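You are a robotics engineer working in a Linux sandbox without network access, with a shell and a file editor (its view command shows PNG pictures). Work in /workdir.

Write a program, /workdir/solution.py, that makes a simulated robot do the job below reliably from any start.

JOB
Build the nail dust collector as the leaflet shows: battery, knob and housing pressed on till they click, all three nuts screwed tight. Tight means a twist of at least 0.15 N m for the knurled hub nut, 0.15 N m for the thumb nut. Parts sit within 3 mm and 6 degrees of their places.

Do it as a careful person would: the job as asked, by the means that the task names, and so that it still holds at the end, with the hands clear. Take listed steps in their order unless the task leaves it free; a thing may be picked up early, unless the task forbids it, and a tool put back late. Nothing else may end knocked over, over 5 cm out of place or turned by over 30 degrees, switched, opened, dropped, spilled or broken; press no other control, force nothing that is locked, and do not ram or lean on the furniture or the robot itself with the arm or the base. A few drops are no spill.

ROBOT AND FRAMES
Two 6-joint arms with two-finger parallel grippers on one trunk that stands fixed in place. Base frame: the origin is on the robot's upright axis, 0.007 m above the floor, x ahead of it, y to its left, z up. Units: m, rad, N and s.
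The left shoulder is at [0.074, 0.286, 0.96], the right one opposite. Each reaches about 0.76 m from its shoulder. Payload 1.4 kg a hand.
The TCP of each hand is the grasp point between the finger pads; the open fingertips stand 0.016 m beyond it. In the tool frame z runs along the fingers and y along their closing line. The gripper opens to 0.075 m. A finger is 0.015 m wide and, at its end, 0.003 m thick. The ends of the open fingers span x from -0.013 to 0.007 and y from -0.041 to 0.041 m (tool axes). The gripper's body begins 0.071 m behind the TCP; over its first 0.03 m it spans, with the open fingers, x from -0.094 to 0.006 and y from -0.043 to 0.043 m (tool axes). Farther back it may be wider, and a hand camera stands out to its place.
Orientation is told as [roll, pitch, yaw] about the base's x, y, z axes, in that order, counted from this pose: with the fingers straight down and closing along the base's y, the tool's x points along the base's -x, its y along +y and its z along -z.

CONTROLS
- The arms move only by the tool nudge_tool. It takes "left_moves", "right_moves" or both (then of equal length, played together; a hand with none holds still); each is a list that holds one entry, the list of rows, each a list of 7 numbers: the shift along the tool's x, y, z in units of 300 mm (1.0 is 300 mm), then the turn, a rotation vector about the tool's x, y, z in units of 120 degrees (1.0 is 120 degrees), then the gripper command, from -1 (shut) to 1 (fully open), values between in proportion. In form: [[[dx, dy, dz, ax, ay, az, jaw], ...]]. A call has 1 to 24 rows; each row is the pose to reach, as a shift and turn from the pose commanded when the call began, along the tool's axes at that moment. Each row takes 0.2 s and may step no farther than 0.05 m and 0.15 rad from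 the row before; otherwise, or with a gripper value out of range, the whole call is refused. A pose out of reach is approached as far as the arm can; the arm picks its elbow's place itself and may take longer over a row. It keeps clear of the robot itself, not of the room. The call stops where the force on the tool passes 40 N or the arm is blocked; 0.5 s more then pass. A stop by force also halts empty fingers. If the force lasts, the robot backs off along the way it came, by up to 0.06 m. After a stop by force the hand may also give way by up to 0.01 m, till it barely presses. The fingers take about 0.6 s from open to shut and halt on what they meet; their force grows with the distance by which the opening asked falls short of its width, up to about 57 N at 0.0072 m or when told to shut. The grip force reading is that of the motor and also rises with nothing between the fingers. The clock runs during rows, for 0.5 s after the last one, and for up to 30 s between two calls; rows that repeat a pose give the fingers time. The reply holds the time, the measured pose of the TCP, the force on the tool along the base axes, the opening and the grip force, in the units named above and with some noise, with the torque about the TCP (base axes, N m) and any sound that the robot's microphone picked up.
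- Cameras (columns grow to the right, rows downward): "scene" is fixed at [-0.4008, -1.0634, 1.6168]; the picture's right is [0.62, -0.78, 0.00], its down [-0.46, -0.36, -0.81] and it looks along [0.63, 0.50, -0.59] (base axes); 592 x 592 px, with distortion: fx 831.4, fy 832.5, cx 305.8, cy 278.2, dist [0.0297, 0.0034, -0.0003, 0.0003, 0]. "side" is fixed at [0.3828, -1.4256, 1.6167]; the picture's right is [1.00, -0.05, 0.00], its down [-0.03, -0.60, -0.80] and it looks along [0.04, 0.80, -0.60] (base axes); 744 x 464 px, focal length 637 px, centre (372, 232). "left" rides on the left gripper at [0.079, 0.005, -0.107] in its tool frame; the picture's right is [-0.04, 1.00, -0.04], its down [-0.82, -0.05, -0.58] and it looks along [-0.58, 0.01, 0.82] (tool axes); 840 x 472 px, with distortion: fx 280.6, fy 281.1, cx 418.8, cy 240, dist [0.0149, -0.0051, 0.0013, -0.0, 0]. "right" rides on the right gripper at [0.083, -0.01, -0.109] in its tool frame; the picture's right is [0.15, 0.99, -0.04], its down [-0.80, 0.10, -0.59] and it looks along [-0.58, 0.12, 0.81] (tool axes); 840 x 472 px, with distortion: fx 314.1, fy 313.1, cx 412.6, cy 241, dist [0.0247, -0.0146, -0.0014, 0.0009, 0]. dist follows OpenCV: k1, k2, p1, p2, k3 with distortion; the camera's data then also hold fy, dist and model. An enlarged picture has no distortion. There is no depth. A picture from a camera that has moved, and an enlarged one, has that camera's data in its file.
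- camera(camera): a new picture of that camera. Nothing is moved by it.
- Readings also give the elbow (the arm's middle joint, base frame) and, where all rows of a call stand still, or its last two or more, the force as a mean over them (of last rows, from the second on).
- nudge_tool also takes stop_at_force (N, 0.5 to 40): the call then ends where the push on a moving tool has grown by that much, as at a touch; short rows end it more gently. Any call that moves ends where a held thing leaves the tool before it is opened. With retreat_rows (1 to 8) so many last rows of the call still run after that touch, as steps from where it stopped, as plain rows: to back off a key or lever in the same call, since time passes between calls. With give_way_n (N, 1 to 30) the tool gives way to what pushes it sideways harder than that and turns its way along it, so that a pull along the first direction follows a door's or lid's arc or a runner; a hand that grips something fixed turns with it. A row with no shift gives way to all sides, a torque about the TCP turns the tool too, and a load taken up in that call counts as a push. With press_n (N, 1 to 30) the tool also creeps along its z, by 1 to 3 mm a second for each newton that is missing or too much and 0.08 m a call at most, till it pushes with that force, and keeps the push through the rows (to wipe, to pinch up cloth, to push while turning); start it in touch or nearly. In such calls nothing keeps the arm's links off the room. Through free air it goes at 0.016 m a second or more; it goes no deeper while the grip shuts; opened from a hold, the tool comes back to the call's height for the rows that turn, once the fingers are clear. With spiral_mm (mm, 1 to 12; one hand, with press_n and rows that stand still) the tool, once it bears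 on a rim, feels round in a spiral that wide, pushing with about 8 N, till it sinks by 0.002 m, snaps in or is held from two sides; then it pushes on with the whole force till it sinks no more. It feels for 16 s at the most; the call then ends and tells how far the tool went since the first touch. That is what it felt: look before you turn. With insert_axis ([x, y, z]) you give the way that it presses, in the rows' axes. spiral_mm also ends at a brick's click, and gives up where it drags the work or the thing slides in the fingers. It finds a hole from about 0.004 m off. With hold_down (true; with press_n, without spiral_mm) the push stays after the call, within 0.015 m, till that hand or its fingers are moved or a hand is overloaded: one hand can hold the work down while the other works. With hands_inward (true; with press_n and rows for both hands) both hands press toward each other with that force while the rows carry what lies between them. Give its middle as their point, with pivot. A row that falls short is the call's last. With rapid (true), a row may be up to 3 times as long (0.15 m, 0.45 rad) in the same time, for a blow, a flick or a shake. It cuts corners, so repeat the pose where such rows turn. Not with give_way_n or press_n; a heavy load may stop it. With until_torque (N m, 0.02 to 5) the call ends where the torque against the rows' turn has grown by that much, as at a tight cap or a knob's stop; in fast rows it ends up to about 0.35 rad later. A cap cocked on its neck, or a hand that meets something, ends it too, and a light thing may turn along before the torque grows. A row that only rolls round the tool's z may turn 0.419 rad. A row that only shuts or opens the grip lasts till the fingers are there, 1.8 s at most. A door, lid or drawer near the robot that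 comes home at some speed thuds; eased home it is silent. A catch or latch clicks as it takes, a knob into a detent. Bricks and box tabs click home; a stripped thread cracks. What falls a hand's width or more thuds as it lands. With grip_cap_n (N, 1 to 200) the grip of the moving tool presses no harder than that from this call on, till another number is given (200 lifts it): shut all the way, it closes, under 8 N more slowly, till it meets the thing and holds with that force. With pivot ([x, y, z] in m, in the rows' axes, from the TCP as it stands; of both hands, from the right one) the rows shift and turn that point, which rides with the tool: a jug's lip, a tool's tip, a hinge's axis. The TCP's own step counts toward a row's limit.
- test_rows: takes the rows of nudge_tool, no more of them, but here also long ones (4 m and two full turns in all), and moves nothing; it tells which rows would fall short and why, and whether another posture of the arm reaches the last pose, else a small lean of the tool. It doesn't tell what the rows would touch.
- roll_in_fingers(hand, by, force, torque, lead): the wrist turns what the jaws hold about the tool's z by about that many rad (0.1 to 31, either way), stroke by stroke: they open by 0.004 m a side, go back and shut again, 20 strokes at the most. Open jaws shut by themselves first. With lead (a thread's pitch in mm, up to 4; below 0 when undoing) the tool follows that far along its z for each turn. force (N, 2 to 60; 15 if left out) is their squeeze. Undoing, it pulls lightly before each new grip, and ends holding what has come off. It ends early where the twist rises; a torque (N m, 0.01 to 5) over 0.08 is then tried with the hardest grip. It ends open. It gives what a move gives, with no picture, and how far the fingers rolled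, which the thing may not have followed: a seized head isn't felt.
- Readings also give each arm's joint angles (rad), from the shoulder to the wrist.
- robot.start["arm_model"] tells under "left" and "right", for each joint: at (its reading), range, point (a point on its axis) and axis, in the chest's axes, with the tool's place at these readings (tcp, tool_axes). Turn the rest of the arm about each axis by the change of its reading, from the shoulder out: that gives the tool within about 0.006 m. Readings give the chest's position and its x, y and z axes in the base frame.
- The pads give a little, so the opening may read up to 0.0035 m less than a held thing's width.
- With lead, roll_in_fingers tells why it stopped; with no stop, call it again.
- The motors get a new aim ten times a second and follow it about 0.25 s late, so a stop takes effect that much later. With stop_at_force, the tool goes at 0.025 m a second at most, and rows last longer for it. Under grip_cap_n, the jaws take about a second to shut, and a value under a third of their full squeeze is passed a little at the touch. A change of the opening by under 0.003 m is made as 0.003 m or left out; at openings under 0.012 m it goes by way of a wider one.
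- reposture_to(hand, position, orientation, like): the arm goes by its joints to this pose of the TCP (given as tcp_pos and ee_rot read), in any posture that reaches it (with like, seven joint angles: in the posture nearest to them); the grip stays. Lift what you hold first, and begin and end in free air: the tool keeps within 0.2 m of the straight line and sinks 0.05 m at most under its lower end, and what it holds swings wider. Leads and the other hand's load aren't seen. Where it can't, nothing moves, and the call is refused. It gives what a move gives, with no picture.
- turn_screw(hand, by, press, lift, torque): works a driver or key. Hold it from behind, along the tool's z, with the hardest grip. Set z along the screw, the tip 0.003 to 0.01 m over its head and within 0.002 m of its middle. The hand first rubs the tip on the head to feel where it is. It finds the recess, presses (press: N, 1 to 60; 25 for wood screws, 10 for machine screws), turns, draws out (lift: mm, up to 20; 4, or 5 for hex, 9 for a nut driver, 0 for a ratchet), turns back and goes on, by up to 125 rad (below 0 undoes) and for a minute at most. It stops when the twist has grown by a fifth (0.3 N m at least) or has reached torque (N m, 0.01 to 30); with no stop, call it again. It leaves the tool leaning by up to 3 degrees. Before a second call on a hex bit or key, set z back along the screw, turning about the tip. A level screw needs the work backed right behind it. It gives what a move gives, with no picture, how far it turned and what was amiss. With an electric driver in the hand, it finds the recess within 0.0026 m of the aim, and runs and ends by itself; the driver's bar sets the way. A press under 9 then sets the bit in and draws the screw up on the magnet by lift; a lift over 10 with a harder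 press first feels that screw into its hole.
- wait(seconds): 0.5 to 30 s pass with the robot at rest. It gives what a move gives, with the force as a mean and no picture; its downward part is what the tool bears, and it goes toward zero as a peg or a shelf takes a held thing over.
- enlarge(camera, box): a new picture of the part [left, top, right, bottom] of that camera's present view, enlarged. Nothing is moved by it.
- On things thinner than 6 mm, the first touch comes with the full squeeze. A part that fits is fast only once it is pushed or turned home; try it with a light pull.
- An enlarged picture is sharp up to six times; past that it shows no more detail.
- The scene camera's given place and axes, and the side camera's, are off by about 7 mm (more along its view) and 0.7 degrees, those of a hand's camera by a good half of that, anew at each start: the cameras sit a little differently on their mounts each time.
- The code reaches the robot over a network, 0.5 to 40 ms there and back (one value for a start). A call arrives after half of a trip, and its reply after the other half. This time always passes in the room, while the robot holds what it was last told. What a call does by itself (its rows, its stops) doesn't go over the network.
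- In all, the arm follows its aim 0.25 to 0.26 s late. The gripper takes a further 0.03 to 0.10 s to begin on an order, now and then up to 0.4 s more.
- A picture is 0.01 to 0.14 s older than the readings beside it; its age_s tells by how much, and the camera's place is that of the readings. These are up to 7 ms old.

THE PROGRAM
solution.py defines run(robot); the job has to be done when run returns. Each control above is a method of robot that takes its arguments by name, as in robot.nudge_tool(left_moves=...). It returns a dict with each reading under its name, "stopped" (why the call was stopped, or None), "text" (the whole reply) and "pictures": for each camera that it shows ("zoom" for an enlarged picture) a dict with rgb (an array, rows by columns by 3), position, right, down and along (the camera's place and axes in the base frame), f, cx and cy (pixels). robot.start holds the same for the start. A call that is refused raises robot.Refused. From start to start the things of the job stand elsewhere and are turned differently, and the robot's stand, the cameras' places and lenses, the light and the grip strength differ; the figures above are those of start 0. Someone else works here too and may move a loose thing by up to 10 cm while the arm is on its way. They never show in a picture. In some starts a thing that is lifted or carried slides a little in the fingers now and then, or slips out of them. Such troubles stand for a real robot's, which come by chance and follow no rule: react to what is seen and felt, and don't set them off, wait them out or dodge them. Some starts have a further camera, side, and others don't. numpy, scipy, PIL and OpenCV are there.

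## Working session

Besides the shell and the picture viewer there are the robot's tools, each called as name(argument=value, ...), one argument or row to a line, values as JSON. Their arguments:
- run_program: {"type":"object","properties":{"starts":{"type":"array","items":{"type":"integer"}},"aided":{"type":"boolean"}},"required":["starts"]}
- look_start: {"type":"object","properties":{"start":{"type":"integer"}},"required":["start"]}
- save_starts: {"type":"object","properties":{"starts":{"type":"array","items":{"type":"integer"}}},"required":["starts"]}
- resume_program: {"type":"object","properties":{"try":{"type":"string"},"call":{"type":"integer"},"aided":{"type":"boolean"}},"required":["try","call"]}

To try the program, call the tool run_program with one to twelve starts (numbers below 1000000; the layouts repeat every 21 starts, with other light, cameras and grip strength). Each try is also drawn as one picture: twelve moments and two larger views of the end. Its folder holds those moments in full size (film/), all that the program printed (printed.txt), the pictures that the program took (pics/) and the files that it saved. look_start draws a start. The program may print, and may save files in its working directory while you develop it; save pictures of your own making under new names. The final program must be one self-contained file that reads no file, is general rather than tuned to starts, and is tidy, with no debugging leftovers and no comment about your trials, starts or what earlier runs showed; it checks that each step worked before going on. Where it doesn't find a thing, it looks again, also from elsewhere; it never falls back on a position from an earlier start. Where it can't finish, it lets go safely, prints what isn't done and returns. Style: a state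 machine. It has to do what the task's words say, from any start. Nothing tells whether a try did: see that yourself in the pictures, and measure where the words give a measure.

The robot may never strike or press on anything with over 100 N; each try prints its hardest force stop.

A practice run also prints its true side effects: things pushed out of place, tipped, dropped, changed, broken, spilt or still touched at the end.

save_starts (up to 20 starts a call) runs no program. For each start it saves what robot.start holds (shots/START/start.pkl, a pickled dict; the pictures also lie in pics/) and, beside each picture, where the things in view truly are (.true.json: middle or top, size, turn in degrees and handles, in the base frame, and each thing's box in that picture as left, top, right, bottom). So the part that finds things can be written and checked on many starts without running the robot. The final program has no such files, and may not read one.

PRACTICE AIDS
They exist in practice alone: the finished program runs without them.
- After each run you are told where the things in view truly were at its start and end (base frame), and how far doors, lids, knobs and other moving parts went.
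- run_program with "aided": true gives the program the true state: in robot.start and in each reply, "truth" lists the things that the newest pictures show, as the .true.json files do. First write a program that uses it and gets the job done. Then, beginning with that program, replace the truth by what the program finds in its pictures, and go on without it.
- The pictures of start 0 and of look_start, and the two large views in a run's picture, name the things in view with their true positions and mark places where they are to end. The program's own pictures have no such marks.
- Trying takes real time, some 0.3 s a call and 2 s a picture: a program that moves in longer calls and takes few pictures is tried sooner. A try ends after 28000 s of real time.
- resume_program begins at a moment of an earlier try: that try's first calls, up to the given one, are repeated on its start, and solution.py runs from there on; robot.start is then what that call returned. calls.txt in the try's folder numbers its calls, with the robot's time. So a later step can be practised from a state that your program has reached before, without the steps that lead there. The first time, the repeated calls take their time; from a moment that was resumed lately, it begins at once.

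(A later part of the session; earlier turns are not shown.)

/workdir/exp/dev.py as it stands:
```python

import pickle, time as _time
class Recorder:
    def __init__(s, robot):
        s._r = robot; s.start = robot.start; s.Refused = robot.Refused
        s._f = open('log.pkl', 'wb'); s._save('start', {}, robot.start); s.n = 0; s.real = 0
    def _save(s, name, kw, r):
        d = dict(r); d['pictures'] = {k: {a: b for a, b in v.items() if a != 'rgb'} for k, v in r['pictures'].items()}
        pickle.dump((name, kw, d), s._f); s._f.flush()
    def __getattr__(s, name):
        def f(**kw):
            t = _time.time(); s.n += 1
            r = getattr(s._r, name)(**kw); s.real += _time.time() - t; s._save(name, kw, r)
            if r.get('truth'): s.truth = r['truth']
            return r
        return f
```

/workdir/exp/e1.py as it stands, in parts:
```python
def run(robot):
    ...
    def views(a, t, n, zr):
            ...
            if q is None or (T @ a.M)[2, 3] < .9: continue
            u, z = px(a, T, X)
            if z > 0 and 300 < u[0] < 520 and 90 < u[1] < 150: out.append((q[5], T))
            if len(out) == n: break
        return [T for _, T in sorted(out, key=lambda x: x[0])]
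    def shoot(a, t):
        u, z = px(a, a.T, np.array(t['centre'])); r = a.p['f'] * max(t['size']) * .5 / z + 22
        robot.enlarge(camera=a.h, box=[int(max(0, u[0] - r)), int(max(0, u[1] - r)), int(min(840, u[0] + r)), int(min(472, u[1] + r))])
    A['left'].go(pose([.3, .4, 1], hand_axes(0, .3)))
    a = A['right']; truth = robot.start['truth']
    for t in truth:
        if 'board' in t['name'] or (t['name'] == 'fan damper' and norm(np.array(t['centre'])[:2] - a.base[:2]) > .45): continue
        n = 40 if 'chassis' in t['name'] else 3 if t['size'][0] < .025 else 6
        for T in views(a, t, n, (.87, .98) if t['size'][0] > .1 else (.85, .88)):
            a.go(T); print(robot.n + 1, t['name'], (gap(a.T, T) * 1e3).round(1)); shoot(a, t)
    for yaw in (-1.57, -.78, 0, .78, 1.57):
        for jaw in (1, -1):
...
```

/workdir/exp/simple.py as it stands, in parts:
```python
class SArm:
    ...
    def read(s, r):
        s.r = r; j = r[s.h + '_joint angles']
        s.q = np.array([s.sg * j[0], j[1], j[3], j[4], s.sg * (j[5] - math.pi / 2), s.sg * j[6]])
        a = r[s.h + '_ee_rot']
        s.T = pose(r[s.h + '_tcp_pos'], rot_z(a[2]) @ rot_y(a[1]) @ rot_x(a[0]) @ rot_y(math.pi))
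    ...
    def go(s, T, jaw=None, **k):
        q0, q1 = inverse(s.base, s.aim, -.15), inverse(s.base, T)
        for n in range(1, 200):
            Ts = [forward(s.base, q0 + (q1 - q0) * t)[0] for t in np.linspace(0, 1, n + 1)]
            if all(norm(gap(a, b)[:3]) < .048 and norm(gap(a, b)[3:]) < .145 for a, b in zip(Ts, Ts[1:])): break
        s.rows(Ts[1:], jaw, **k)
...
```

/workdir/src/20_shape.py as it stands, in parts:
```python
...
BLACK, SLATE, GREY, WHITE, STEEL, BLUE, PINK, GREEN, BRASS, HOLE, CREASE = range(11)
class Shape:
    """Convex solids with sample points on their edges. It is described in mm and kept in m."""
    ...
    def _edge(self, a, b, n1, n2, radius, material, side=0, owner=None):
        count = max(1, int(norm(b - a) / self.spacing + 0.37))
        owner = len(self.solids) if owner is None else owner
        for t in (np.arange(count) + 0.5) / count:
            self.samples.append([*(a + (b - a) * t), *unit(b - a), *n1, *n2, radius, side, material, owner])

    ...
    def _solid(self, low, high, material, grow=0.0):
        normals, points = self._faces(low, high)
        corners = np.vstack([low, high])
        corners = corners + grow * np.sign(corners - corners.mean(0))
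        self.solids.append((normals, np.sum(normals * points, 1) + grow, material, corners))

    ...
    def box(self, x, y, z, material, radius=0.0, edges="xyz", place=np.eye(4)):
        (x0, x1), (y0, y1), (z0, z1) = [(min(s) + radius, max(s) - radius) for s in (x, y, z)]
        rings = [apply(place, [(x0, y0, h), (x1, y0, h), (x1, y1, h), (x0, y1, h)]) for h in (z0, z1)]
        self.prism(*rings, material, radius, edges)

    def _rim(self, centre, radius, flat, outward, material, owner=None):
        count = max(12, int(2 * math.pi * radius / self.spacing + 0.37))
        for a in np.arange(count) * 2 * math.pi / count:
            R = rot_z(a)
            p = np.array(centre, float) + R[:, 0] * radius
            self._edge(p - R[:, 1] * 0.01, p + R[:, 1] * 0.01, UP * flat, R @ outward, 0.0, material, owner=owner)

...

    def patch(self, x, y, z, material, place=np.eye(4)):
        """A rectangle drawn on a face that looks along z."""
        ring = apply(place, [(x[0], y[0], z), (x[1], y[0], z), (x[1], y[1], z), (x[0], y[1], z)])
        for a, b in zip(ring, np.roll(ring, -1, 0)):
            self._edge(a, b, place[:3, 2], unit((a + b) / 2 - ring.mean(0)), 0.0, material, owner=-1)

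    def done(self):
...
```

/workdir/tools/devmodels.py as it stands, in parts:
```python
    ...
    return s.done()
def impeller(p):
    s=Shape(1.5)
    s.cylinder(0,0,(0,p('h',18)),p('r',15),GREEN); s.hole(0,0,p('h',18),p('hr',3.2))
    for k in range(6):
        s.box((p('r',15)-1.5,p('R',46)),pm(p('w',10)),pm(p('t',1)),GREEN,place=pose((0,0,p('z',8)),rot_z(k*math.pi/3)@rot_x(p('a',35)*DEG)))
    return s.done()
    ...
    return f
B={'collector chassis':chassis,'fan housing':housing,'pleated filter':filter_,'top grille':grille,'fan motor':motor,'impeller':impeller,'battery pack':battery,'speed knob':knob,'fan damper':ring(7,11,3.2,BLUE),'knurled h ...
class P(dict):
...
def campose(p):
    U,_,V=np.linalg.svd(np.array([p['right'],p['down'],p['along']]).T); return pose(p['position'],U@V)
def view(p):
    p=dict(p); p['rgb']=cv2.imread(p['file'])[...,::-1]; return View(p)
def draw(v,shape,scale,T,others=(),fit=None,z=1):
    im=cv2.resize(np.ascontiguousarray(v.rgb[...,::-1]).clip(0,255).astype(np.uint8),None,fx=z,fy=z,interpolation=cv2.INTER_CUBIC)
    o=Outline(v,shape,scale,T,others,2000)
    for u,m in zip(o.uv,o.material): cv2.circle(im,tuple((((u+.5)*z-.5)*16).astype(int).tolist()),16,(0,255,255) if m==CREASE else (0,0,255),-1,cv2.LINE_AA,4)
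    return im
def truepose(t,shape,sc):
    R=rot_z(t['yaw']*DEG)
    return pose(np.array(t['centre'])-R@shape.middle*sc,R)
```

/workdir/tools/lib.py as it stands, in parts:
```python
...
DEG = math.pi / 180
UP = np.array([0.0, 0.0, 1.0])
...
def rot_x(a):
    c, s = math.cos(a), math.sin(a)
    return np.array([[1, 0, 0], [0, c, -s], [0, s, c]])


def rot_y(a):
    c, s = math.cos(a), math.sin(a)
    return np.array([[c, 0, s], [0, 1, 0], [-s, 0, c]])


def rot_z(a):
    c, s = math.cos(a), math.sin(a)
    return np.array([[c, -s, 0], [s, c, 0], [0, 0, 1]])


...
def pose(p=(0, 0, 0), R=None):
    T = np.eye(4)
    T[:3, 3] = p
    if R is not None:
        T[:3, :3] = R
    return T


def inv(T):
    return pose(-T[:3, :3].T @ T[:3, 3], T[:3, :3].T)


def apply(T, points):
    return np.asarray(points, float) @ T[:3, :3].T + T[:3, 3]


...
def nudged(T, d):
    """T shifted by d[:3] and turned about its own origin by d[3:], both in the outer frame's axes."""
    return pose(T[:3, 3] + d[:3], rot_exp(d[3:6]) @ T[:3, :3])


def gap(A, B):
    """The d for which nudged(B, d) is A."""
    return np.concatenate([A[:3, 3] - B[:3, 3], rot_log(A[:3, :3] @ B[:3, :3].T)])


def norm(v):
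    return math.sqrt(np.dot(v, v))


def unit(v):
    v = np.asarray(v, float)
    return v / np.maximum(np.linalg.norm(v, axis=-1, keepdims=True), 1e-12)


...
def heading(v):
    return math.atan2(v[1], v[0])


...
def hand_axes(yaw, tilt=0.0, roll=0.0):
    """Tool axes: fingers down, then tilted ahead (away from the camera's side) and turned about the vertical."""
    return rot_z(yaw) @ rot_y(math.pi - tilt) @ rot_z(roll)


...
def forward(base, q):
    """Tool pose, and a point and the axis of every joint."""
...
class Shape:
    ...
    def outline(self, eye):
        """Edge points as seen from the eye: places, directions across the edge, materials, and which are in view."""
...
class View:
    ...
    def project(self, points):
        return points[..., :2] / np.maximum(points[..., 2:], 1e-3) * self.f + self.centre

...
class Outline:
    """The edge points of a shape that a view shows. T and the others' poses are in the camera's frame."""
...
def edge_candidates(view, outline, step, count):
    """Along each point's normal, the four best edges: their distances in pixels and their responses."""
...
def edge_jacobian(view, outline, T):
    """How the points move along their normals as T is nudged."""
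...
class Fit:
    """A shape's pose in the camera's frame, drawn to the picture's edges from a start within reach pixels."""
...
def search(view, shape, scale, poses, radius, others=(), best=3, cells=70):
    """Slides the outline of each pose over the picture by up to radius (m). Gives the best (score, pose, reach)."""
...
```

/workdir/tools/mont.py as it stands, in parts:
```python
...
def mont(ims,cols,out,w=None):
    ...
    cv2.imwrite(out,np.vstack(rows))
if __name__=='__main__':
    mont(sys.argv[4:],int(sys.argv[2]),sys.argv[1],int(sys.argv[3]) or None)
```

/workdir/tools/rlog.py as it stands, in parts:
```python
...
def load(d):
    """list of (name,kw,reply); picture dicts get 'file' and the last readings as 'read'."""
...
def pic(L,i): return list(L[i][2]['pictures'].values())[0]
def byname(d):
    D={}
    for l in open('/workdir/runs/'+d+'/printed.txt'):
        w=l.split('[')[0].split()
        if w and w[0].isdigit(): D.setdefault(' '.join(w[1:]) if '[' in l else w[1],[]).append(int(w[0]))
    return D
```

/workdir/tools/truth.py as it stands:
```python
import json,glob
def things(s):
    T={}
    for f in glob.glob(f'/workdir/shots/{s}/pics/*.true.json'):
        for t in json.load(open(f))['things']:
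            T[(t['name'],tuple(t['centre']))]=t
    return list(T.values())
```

View /workdir/pics/a.png

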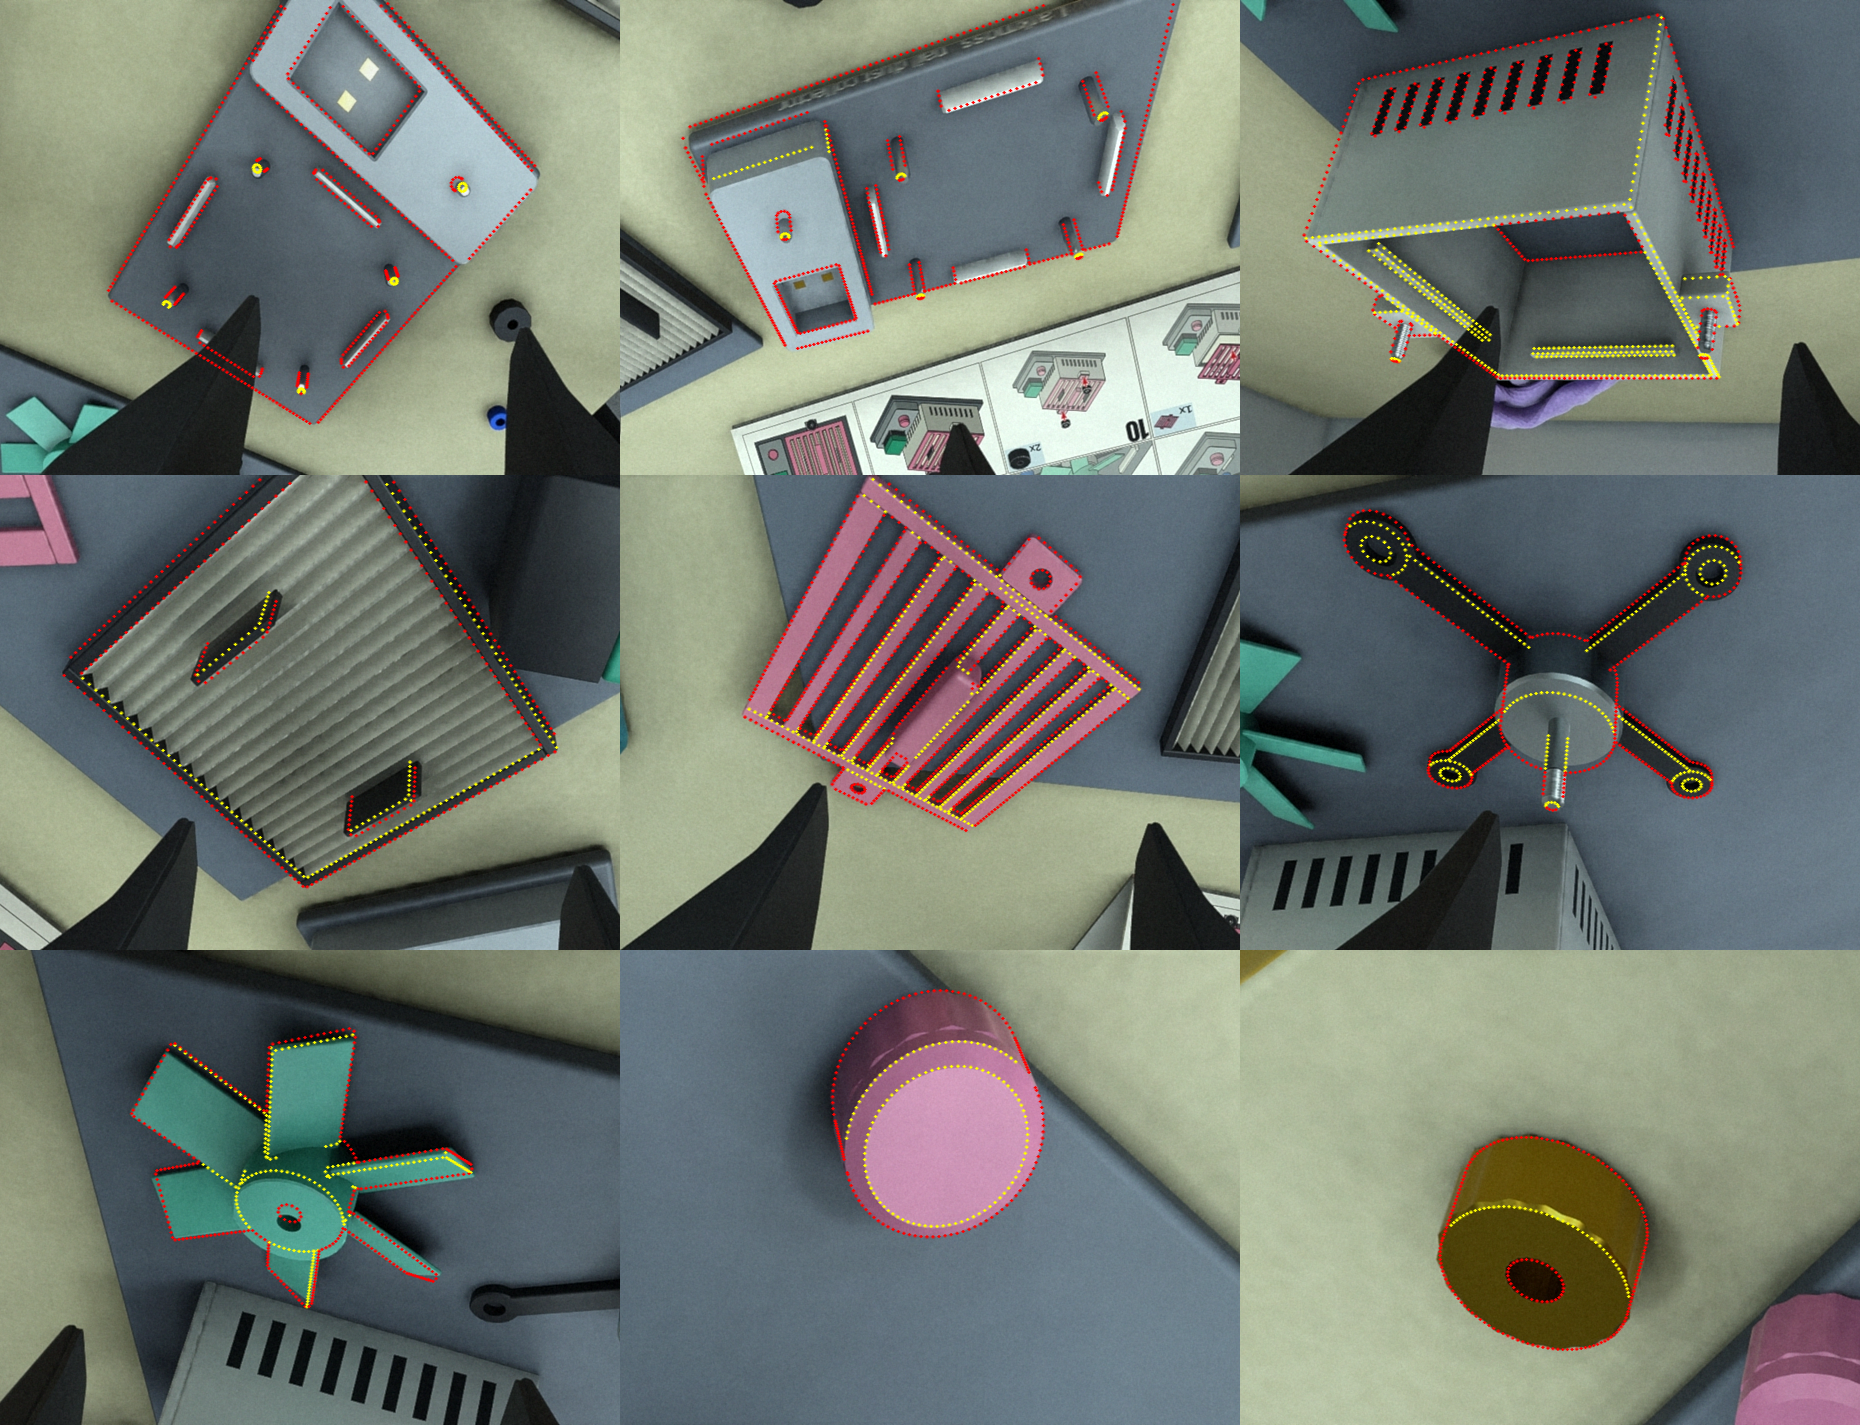

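```bash
cd /workdir; export OMP_NUM_THREADS=1; python3 - <<'E'
import sys; sys.path.insert(0,'tools')
from truth import *
import numpy as np,collections
D=collections.defaultdict(list);S=[]
for s in range(21):
    T=things(s); c=[t for t in T if 'chassis' in t['name']][0]; h=[t for t in T if 'housing' in t['name']][0]
    sc=(c['size'][0]+c['size'][1]+h['size'][0]+h['size'][1])/.624; S.append(round(sc,4))
    for t in T: D[t['name']].append(np.array(t['size'])/sc*1e3)
print(S)
for n,L in D.items(): print(n,np.mean(L,0).round(2),np.std(L,0).round(2))
E
cat > tools/shapefit.py <<'E'
import sys,time,json; sys.path.insert(0,'/workdir/tools')
from rlog import *; from mont import mont; from devmodels import *
def refine(build,p,V,fixed=(),sched=(10,8,6,5,4,3,3),prior=3.0):
    for reach in sched:
        sh=build(p); keys=[k for k in p if k not in fixed]; alt=[]
        for k in keys:
            for d in(.01,-.01):
                q=P(p);q[k]+=d;s2=build(q)
                if len(s2.anchor)==len(sh.anchor): break
            alt.append((s2,d))
        H=np.eye(len(keys))/prior**2;g=np.zeros(len(keys));sc_=[]
        for w in V:
            v=w['v'];f=Fit(v,sh,w['sc'],w['T'],w['T0'],w['C'],w.get('oth',()),reach=reach); w['T']=f.T; w['score']=f.score;w['fit']=f; sc_.append(f.score)
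            if f.score<.25: v.blurred={}; continue
            o=Outline(v,sh,w['sc'],f.T,w.get('oth',()),900); pl,rs=edge_candidates(v,o,1.,int(reach*1.5)); v.blurred={}
            sg=reach/2.5; odds=rs**2*np.exp(-.5*(pl/sg)**2);tot=odds.sum(1);miss=(odds*pl).sum(1)/(tot+1e-9);wt=o.weight*tot/(tot+.1)/sg**2*.2
            J,_=edge_jacobian(v,o,f.T); eye=inv(f.T)[:3,3]/w['sc']
            K=np.array([np.sum((v.project(apply(f.T,s2.outline(eye)[0][o.index]*w['sc']))-o.uv)*o.normal,1)/d for s2,d in alt]).T
            K[np.abs(K)>80]=0
            A=J.T@(J*wt[:,None])+np.linalg.inv(w['C']);Bm=J.T@(K*wt[:,None]);Ai=np.linalg.inv(A)
            H+=K.T@(K*wt[:,None])-Bm.T@Ai@Bm; g+=K.T@(wt*miss)-Bm.T@Ai@(J.T@(wt*miss)+np.linalg.inv(w['C'])@gap(w['T0'],f.T))
        d=np.linalg.solve(H,g)
        for k,x in zip(keys,d): p[k]+=x*1.2
    print('score',np.round(np.percentile(sc_,[10,50,90]),2),{k:round(float(x),2) for k,x in p.items()})
    return p
SC={13:1.025,4:.926,3:.944}
if __name__=='__main__':
  try: PP=json.load(open('/workdir/tools/params.json'))
  except: PP={}
  ims=[]
  for n in B:
    if sys.argv[1:] and not any(a in n for a in sys.argv[1:]): continue
    p=P(PP.get(n,{})); sh=B[n](p); V=[]
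    for st,sc in SC.items():
        L=load(f'007_start{st}'); D=byname(f'007_start{st}')
        for i in D.get(n,[])[::3 if 'chas' in n else 1]:
            pc=pic(L,i); v=view(pc); C=inv(campose(pc))
            t=min([t for t in L[0][2]['truth'] if t['name']==n],key=lambda t:norm(v.project(apply(C,t['centre']))-v.size/2))
            Ts=[C@truepose(t,sh,sc)]
            if 'batt' in n: Ts=[C@pose(t['centre'],rot_z(a)@rot_y(math.pi/2))@pose(-sh.middle*sc) for a in np.arange(0,6.28,.2)]
            cov=np.diag([.02]*3+[.1]*3)**2
            fs=[(Fit(v,sh,sc,T,T,cov,reach=r*1.5),T) for _,T,r in search(v,sh,sc,Ts,.03)]
            if fs:
                f,T=max(fs,key=lambda x:x[0].score); v.blurred={}
                V.append(dict(v=v,sc=sc,T=f.T,T0=T,C=cov))
    print(n,len(V),end=' ')
    refine(B[n],p,V,{'fan housing':['a'],'pleated filter':['a'],'top grille':['a'],'fan motor':['d'],'impeller':['R'],'battery pack':['b'],'collector chassis':[]}.get(n,['r']))
    PP[n]=p; w=sorted(V,key=lambda w:w['score'])[len(V)//2]; ims.append(draw(w['v'],B[n](p),w['sc'],w['T'])[:,150:-150])
  json.dump(PP,open('/workdir/tools/params.json','w')); mont(ims,4,'/workdir/pics/a.png',480)
E
time python3 tools/shapefit.py
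```

```text
[0.9647, 0.9551, 0.9503, 0.9439, 0.9263, 0.9567, 0.9295, 0.9263, 1.0144, 0.9295, 0.9503, 0.9888, 0.9872, 1.0256, 1.0144, 0.9696, 0.9856, 0.9503, 0.9599, 0.9423, 1.0064]
collector chassis [199.98 140.01  44.04] [0.23 0.22 0.31]
fan damper [13.91 13.91 10.9 ] [0.27 0.27 0.32]
fan motor [96.02 96.02 47.05] [0.31 0.31 0.34]
impeller [93.9  90.35 17.96] [0.3  0.28 0.26]
pleated filter [114.61 114.61  26.04] [0.29 0.29 0.28]
top grille [124.03 159.98  17.96] [0.26 0.23 0.26]
battery pack [34.12 46.07 44.04] [0.36 0.34 0.31]
speed knob [21.94 21.94 15.88] [0.29 0.29 0.24]
knurled hub nut [21.94 21.94 11.88] [0.29 0.29 0.3 ]
fan housing [124.03 159.98  89.9 ] [0.26 0.23 0.32]
thumb nut [22.98 22.98 12.87] [0.28 0.28 0.27]
fan board [304.24 304.24   8.51] [14.21 14.21  0.56]
filter board [298.32 298.32   8.23] [20.42 20.42  0.31]
collector chassis 42 score [0.74 0.8  0.85] {'W': 69.77, 'z0': -3.0, 'r': 3.01, 'px0': 41.25, 'px1': 95.21, 'pw': 64.12, 'ph': 32.45, 'pr': 5.02, 'bw': 17.26, 'bx': 68.25, 'bl': 23.31, 'by': 25.8, 'kx': 68.3, 'ky': -35.94, 'kh': 43.11, 'kr': 2.83, 'kr2': 1.78, 'fx': -28.16, 'po': 40.1, 'poh': 33.24, 'por': 2.97, 'por2': 1.77, 'ct': 1.24, 'cx': 55.77, 'cl': 20.17, 'ch': 20.29}
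fan housing 13 score [0.79 0.82 0.86] {'a': 62.0, 't': 3.86, 'h': 72.57, 'l0': 53.99, 'll': 40.0, 'lz0': 61.51, 'lz1': 61.48, 'v1': 29.49, 'v0': 7.68, 'vw': 2.37, 'vp': 11.02, 'ew': 11.86, 'e1': 79.88, 'ez': 63.7, 'ez1': 72.57, 'sy': 70.37, 'sh': 89.07, 'sr': 1.79}
pleated filter 18 score [0.74 0.89 0.91] {'a': 57.5, 't': 3.9, 'h': 9.26, 'tt': 1.21, 'tx': 35.18, 'tl': 15.97, 'th': 25.52}
top grille 18 score [0.8  0.89 0.91] {'a': 62.0, 'b': 61.92, 'h': 3.32, 'w': 5.63, 'si': 53.47, 'ew': 11.96, 'e1': 80.12, 'sy': 71.17, 'hr': 3.69, 'bw': 2.8, 'bp': 14.06, 'bh': 3.35, 'hw': 6.03, 'hl': 29.9, 'h0': 4.04, 'hh': 17.24}
fan motor 18 score [0.79 0.81 0.84] {'d': 58.0, 'h': 3.58, 'r': 17.5, 'er': 8.1, 'w': 4.95, 'ah': 3.65, 'hr': 3.67, 'b0': -2.96, 'bh': 18.25, 'sh': 48.0, 'sr': 2.98}
impeller 18 score [0.8  0.86 0.9 ] {'h': 16.97, 'r': 15.6, 'hr': 3.27, 'R': 46.0, 'w': 9.24, 't': 0.11, 'z': 5.25, 'a': 23.41}
battery pack 18 score [0.52 0.73 0.79] {'a': 17.24, 'b': 23.0, 'h': 29.72, 'ca': 17.27, 'cb': 23.44, 'c0': 28.95, 'ch': 43.71, 'r': 4.03}
speed knob 9 score [0.74 0.79 0.83] {'h1': 13.07, 'r': 11.0, 'h': 15.06, 'r2': 8.97}
fan damper 18 score [0.88 0.94 0.97] {'h': 10.42, 'r': 7.0, 'hr': 3.37}
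knurled hub nut 9 score [0.68 0.79 0.82] {'h': 11.81, 'r': 10.8, 'hr': 3.36}
thumb nut 18 score [0.76 0.8  0.84] {'h': 12.16, 'r': 11.3, 'hr': 3.32}
real	1m5.147s
user	1m4.492s
sys	0m0.528s
```

View /workdir/pics/a.png

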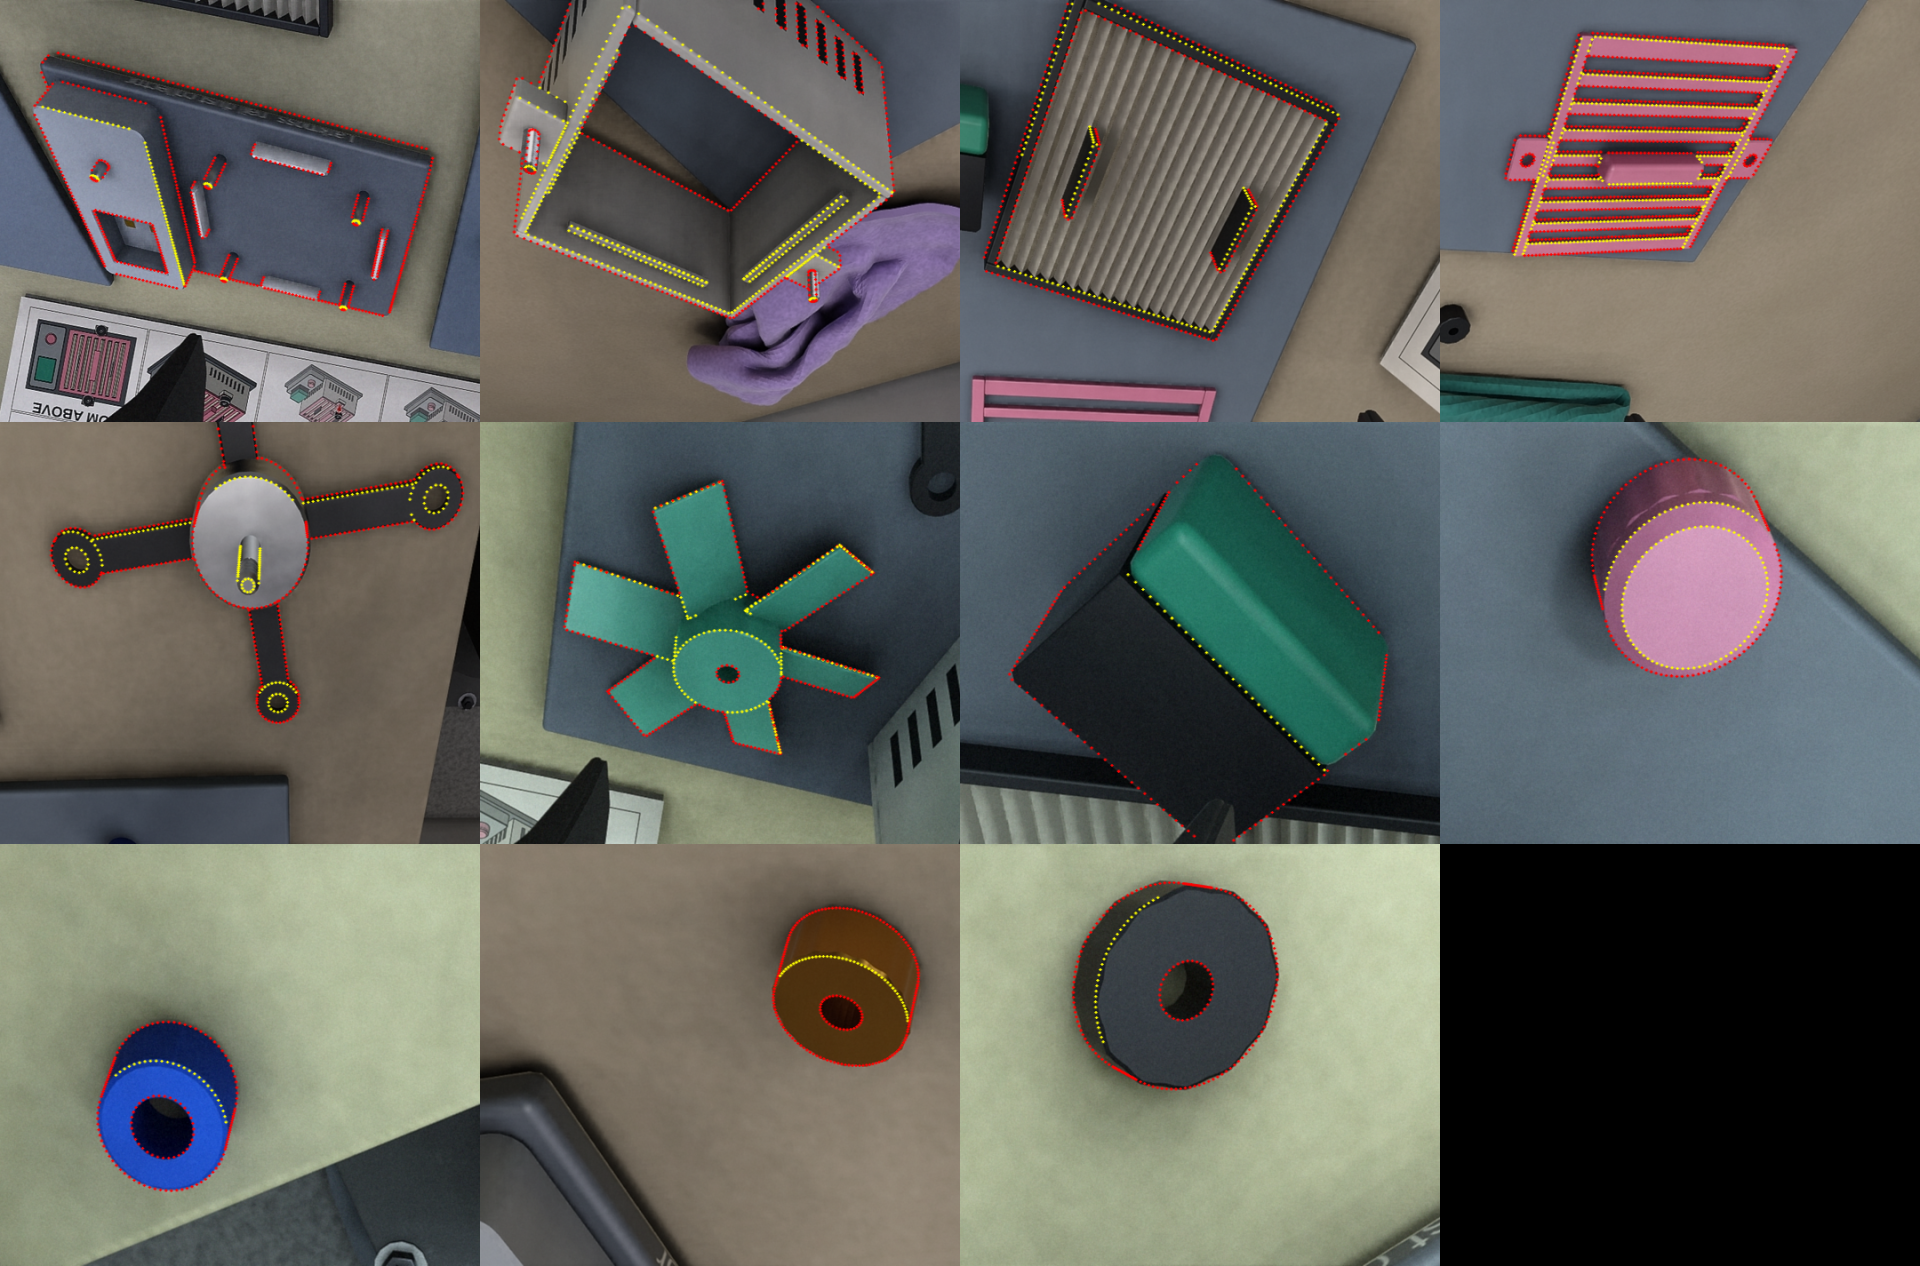

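```bash
cd /workdir; export OMP_NUM_THREADS=1; python3 - <<'E'
import re
s=open('src/20_shape.py').read()
a=s.index('    def _rim(');b=s.index('    def patch(')
s=s[:a]+'''    def _rim(self, centre, radius, flat, outward, material, bevel=0.0, owner=None):
        count = max(12, int(2 * math.pi * radius / self.spacing + 0.37))
        for a in np.arange(count) * 2 * math.pi / count:
            R = rot_z(a)
            p = np.array(centre, float) + R[:, 0] * (radius - bevel) - UP * flat * bevel
            self._edge(p - R[:, 1] * 0.01, p + R[:, 1] * 0.01, UP * flat, R @ outward, bevel, material, owner=owner)

    def cylinder(self, x, y, z, radius, material, top_radius=None, edges="btz", bevel=0.0):
        """Edges: b names the bottom rim, t the top rim, z the sides."""
        top_radius = top_radius or radius
        outward = unit([z[1] - z[0], 0, radius - top_radius])
        if "b" in edges:
            self._rim((x, y, z[0]), radius, -1, outward, material, bevel)
        if "t" in edges:
            self._rim((x, y, z[1]), top_radius, 1, outward, material, bevel)
        if "z" in edges:
            for side in (-1, 1):
                self._edge(np.array([x, y, z[0] + bevel]), np.array([x, y, z[1] - bevel]), UP, UP, radius, material, side)
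        ring = np.array([rot_z(a)[:, 0] for a in np.arange(14) * math.pi / 7])
        self._solid(ring * radius + (x, y, z[0]), ring * top_radius + (x, y, z[1]), material)

    def pin(self, x, y, z):
        self.cylinder(x, y, (z[0], z[1] - 2), 3, STEEL, edges="z")
        self.cylinder(x, y, (z[1] - 2, z[1]), 3, STEEL, 1.7, edges="t")

    def hole(self, x, y, z, radius, facing=1, material=HOLE):
        self._rim((x, y, z), radius, facing, np.array([1.0, 0, 0]), material, owner=-1)

'''+s[b:]
open('src/20_shape.py','w').write(s)
E
cat > src/25_parts.py <<'E'

# ---------------------------------------------------------------- the kit, in mm at its nominal size

FAN_X, POST, PLATE_TOP, POD_TOP, BAY_FLOOR, STUD_Y = -28, 40, 12, 32, 18, 71
BAY, KNOB_SHAFT = (68, 26), (68, -36)


def span(half, middle=0.0):
    return middle - half, middle + half


def quarter_turns(x=0.0, first=0.0):
    return [pose((x, 0, 0), rot_z(first + k * math.pi / 2)) for k in range(4)]


def chassis_shape():
    s = Shape(2.5)
    s.box(span(100), span(70), (0, PLATE_TOP), SLATE, 3.5)
    s.box((41, 95), span(59), (PLATE_TOP - 0.5, POD_TOP), GREY, 0.4, edges="y")
    s.box((46, 90), span(64), (PLATE_TOP - 0.5, POD_TOP), GREY, 0.4, edges="x")
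    for x, y in itertools.product((46, 90), span(59)):
        s.cylinder(x, y, (PLATE_TOP, POD_TOP), 5, GREY, edges="z")
    s.patch(span(17.3, BAY[0]), span(23.3, BAY[1]), POD_TOP, HOLE)
    s.pin(*KNOB_SHAFT, (POD_TOP, 44))
    for place in quarter_turns(FAN_X):
        s.pin(*apply(place, (POST, POST, 0))[:2], (PLATE_TOP, 34))
        s.box(span(1.4, 55.8), span(20), (10, 20), WHITE, 1.3, place=place)
    return s.done()


def housing_shape():
    s = Shape(3)
    for k, place in enumerate(quarter_turns()):
        s.box((58, 62), span(62), (0, 72), GREY, 0.5, "yz" if k % 2 else "y", place)
        s.box((54, 58), span(40), (59, 62), GREY, 0.0, "", place)
        for i in range(-4, 5):
            s.patch((-29, -7), span(2.45, 11 * i), 62, BLACK, place @ pose(R=rot_y(math.pi / 2)))
    for k in (-1, 1):
        s.box(span(12), (k * 61, k * 80), (62, 72), GREY, 1.0)
        s.pin(0, k * STUD_Y, (72, 90))
    return s.done()


def filter_shape():
    s = Shape(2.5)
    for place in quarter_turns():
        s.box((53.3, 57.3), span(57.3), (0, 10), BLACK, 0.6, "y", place)
    s.box(span(53.3), span(53.3), (0, 8), WHITE, edges="")
    for k in (-1, 1):
        s.box(span(1.4, k * 35), span(16), (0, 26), BLACK, 0.6)
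    return s.done()


def grille_shape():
    s = Shape(2.5)
    for k in (-1, 1):
        s.box(span(62), (k * 56, k * 62), (0, 4), PINK, 0.6, "x")
        s.box((k * 53.2, k * 62), span(57), (0, 4), PINK, 0.6, "y")
        s.box(span(12), (k * 59, k * 80), (0, 4), PINK, 1.2)
        s.hole(0, k * STUD_Y, 4, 3.6)
    for i in range(-3, 4):
        s.box(span(3, 14 * i), span(57), (0, 4), PINK, 0.6, "y")
    s.box(span(6), span(30), (4, 18), PINK, 3)
    return s.done()


def motor_shape():
    s = Shape(1.5)
    for place in quarter_turns(first=math.pi / 4):
        x, y, _ = apply(place, (POST * math.sqrt(2), 0, 0))
        s.box((16, 50.5), span(5), (0, 4), BLACK, 0.6, "x", place)
        s.cylinder(x, y, (0, 4), 8, BLACK, bevel=0.5)
        s.hole(x, y, 4, 3.6, material=CREASE)
    s.cylinder(0, 0, (0, 18), 17, STEEL, edges="tz", bevel=0.6)
    s.pin(0, 0, (18, 47))
    return s.done()


def impeller_shape():
    s = Shape(1.5)
    s.cylinder(0, 0, (0, 18), 16, GREEN, bevel=0.5)
    s.hole(0, 0, 18, 3.35)
    s.hole(0, 0, 0, 3.35, -1)
    for k in range(6):
        s.box((14, 47), span(10), span(1), GREEN, 0.7, place=pose((0, 0, 5.5), rot_z(k * math.pi / 3) @ rot_x(24 * DEG)))
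    return s.done()


def battery_shape():
    s = Shape(1.5)
    s.box(span(17), span(23), (0, 30), BLACK, 0.5)
    s.box(span(17), span(23), (29, 44), GREEN, 3.5)
    return s.done()


def knob_shape():
    s = Shape(0.7)
    s.cylinder(0, 0, (0, 14), 11, PINK, edges="bz", bevel=1.0)
    s.cylinder(0, 0, (13, 14), 11, PINK, edges="t")
    s.cylinder(0, 0, (14, 16), 11, PINK, 9, edges="t")
    s.hole(0, 0, 0, 3.35, -1)
    return s.done()


def ring_shape(radius, height, material):
    s = Shape(0.6)
    s.cylinder(0, 0, (0, height), radius, material, bevel=0.5)
    s.hole(0, 0, height, 3.35)
    s.hole(0, 0, 0, 3.35, -1)
    return s.done()

E
./b; cat > /tmp/t.py <<'E'
import sys,time; sys.path.insert(0,'tools')
from rlog import *; from mont import mont; from devmodels import *
sh=chassis_shape(); out={}
for st,sc in {13:1.0256,4:.9263,3:.9439}.items():
    L=load(f'007_start{st}'); D=byname(f'007_start{st}'); n='collector chassis'; t=[t for t in L[0][2]['truth'] if t['name']==n][0]; O=[]
    for i in D[n]:
        p=pic(L,i); v=view(p); T=inv(campose(p))@truepose(t,sh,sc)
        f=max([Fit(v,sh,sc,c,T,np.diag([.02]*3+[.1]*3)**2,reach=r*1.5) for _,c,r in search(v,sh,sc,[T],.025)],key=lambda f:f.score)
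        j=p['read']['right_joint angles']; a=p['read']['right_ee_rot']
        O.append((np.array([j[0],j[1],j[3],j[4],j[5]-math.pi/2,j[6]]),campose(p),f.T,f.information,f.score))
    out[st]=(O,truepose(t,sh,sc)); print(np.round([o[-1] for o in O],2).min(), np.sqrt(np.diag(np.linalg.inv(f.information)))*1e3)
pickle.dump(out,open('/tmp/cal.pkl','wb'))
E
python3 /tmp/t.py; cat > /tmp/c.py <<'E'
import sys,time; sys.path.insert(0,'tools')
from rlog import *; from devmodels import *
from scipy.optimize import least_squares
np.set_printoptions(suppress=True,linewidth=200,precision=2)
out=pickle.load(open('/tmp/cal.pkl','rb')); base=np.array([.06,-.3,.96])
def grav(q):
    T,P,A=forward(base,q); m=[(1,1.47,(P[1]+P[2])/2),(2,.98,(P[2]+P[3])/2),(3,.47,P[4]-A[4]*.055),(4,.4,P[4]+A[5]*.035),(5,.6,P[4]+A[5]*.08)]
    return np.array([sum(np.cross(c-P[i],-UP*9.81*w)@A[i] for k,w,c in m if k>=i) for i in range(6)])
def jac(q,p):
    T,P,A=forward(base,q); return np.vstack([np.cross(A,p-P).T,A.T])
rows=[]
for st,(O,Tc) in out.items():
    O=[o for o in O if o[-1]>.6]
    M=inv(forward(base,O[0][0])[0])@O[0][1]; ds=np.array([gap(inv(forward(base,o[0])[0])@o[1],M) for o in O]); M=nudged(M,ds.mean(0)); print(st,len(O),'mount scatter',ds.std(0)*1e3)
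    Q=np.array([o[0] for o in O]); G=np.array([grav(q) for q in Q]); dirs=np.sign(np.diff(Q,axis=0,prepend=Q[:1]))
    for name,feat in [('off',[]),('off+grav',[G]),('off+gain',[Q-Q.mean(0)]),('off+dir',[dirs]),('all',[G,Q-Q.mean(0),np.tanh(G/.1)*[0,0,0,1,1,0],dirs])]:
        def E(x):
            R=[]
            for k,o in enumerate(O):
                dq=x[:6]+sum(f[k]*x[19+6*i:25+6*i] for i,f in enumerate(feat))
                C=forward(base,o[0]+dq)[0]@inv(forward(base,o[0])[0])@o[1]@inv(M)@nudged(M,x[6:12])
                Z=o[2].copy();Z[:3,3]*=1+x[18]
                R.append((C,nudged(Tc,x[12:18]),Z,o))
            return R
        def res(x):
            r=[np.linalg.solve(np.linalg.cholesky(np.linalg.inv(o[3])+np.diag([3e-4]*3+[2e-3]*3)**2),gap(inv(C)@X,Z)) for C,X,Z,o in E(x)]
            return np.concatenate(r+[x[:6]/.05,x[6:9]/.004,x[9:12]/.006,x[12:15]/.0005,x[15:17]/1e-4,x[17:19]/.005,x[19:]/.05])
        x=least_squares(res,np.zeros(19+6*len(feat))).x
        e=np.array([gap(X@inv(Z),C) for C,X,Z,o in E(x)]); eq=np.array([np.linalg.solve(jac(o[0],C[:3,3]),gap(X@inv(Z),C)) for C,X,Z,o in E(x)])
        print('  ',name,'res',e.std(0)*1e3,'joint',eq.std(0)*1e3)
        if name in('all',): print('     off',x[:6]*1e3,'mount',x[6:12]*1e3,'ch',x[12:19]*1e3,'\n',x[19:].reshape(-1,6)*1e3)
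E
python3 /tmp/c.py
```

```text
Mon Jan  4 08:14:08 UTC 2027
0.57 [0.12307721 0.15041254 0.27936551 2.84045944 2.15411893 1.81171077]
0.43 [0.07772527 0.13729016 0.24776995 3.76747072 4.06198866 2.77252761]
0.38 [0.094579   0.11365269 0.24131076 3.96162381 3.32626692 1.89097322]
13 39 mount scatter [0.25 0.19 0.23 0.73 0.76 0.9 ]
   off res [1.88 1.19 1.32 3.03 5.19 2.8 ] joint [ 5.65  8.32 13.66  9.29  5.25  5.88]
   off+grav res [1.83 1.2  1.3  3.29 4.9  2.62] joint [ 5.39  8.37 13.92  9.49  5.13  5.19]
   off+gain res [1.85 1.14 1.32 3.02 4.95 2.48] joint [ 5.41  8.19 13.83  9.49  5.07  5.17]
   off+dir res [1.94 1.16 1.35 2.99 5.16 2.42] joint [ 5.69  8.66 14.55  9.92  5.15  5.59]
   all res [1.87 1.08 1.33 3.33 5.03 2.27] joint [ 5.09  9.14 15.04 10.27  4.99  4.52]
     off [-17.95 -40.2   12.38 -12.93 -16.07  82.32] mount [ 1.07 -0.98 -3.97  3.29  1.12  1.97] ch [-0.68  0.09 -0.2  -0.03  0.   -7.18  4.2 ] 
 [[ -0.     3.93  -1.75   7.06 158.93  -0.  ]
 [  3.91 -19.12   2.82  -0.47  93.72  -0.49]
 [  0.     0.     0.    14.26   1.88   0.  ]
 [  0.89  -0.95  -0.16  -0.48  -1.25  -1.69]]
4 34 mount scatter [0.28 0.24 0.23 0.85 0.88 1.  ]
   off res [1.9  1.13 1.26 4.11 4.57 2.28] joint [ 4.41 10.39 14.31  7.79  5.19  4.45]
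   off+grav res [2.7  1.37 2.03 4.04 9.05 2.31] joint [ 4.91 18.18 27.01 17.37  5.31  5.04]
   off+gain res [2.12 1.14 1.71 3.56 7.98 2.52] joint [ 4.02 15.48 25.9  17.7   4.35  4.96]
   off+dir res [1.9  1.11 1.32 3.72 4.69 2.23] joint [ 4.24 10.41 15.02  8.73  4.55  4.31]
   all res [2.19 1.21 1.87 3.69 8.42 2.35] joint [ 4.27 16.29 27.23 18.66  4.67  5.08]
     off [ -4.09 -14.9   67.86 -99.2  -42.81 -49.73] mount [ 0.49 -0.88 -4.11 -4.45  1.07 -0.97] ch [  3.6    0.79   0.94  -0.02   0.06  12.94 -33.6 ] 
 [[  0.    -3.84   1.9    4.79 143.02   0.  ]
 [  4.45  23.3  -32.8  -20.36  71.95   0.81]
 [ -0.     0.     0.    -4.77   3.14   0.  ]
 [  0.29  -0.5   -0.21  -0.54  -1.06   2.28]]
3 38 mount scatter [0.27 0.21 0.32 1.28 1.08 0.75]
   off res [1.14 1.06 1.14 3.09 3.71 2.47] joint [4.15 5.12 9.4  7.23 4.41 4.68]
   off+grav res [1.13 1.   1.25 3.44 3.57 2.41] joint [3.99 5.33 9.97 7.31 4.43 3.71]
   off+gain res [1.14 0.97 1.19 3.07 3.65 2.35] joint [ 3.89  5.71 10.76  8.    4.18  4.21]
   off+dir res [1.11 1.05 1.14 3.16 3.78 2.44] joint [4.12 4.57 8.91 7.1  4.58 4.47]
   all res [1.18 0.95 1.14 3.12 3.83 2.21] joint [ 3.93  5.09 10.18  7.42  4.56  3.84]
     off [-17.23 -55.81  36.24 -29.   -22.57  61.2 ] mount [-1.34  2.4  -3.27  3.66  1.77 -0.87] ch [ 0.29  0.31  0.3   0.09  0.07 -7.23  5.86] 
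 [[  0.     3.91  -3.13  10.73  19.2   -0.  ]
 [  4.3  -12.29   3.95   4.41  12.51   2.01]
 [  0.     0.    -0.    11.76   4.75  -0.  ]
 [  0.03  -1.07  -0.34  -0.34  -1.32  -2.49]]
```

```bash
cd /workdir; python3 - <<'E'
s=open('exp/e1.py').read()
a=s.index("    A['left'].go(pose([.3")
s=s[:a]+'''    import sys; sys.stdout=open('my.txt','w')
    truth = robot.start['truth']; t=truth[0]; X=np.array(t['centre'])
    for h in ('left','right'):
        a=A[h]; d=unit((X+[.15,0,0]-a.base)*[1,1,0])
        a.go(pose(a.base+d*.42+UP*(.0 if h=='left' else -.06), hand_axes(heading(d), .5)))
        for jaw in (1,.3,-.4,-.8,-1):
            a.rows([a.aim]*2,jaw); print(robot.n+1,'finger',h,'[');robot.enlarge(camera=h,box=[270,150,570,330])
        a.jaw=1
        if h=='left': a.go(pose([.3, .4, 1], hand_axes(0, .3)))
    for T in views(a, t, 16, (.87, .95)):
        a.go(T); print(robot.n + 1, 'first ['); shoot(a, t)
        a.read(robot.wait(seconds=.6)); print(robot.n + 1, 'second ['); shoot(a, t)
    d=unit((X-a.base)*[1,1,0]); T=pose(X+UP*.1+d*.02,hand_axes(heading(d),.25)); a.go(T)
    for ax in (0,1,2,5):
        for k in (1,2,3,2,1,0):
            e=np.zeros(6);e[ax]=k*(.002 if ax<3 else .015)
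            a.rows([nudged(T,e)]*2); print(robot.n + 1, 'step [',(gap(a.T,T)*1e3).round(1)); robot.enlarge(camera='right',box=[230,40,610,300])
'''
open('exp/e2.py','w').write(s)
s=open('tools/rlog.py').read().replace("for l in open('/workdir/runs/'+d+'/printed.txt')","for l in open('/workdir/runs/'+d+('/my.txt' if os.path.exists('/workdir/runs/'+d+'/my.txt') else '/printed.txt'))")
open('tools/rlog.py','w').write(s)
E
./b exp/dev.py exp/simple.py exp/e2.py
```

```text
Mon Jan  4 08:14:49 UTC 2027
```

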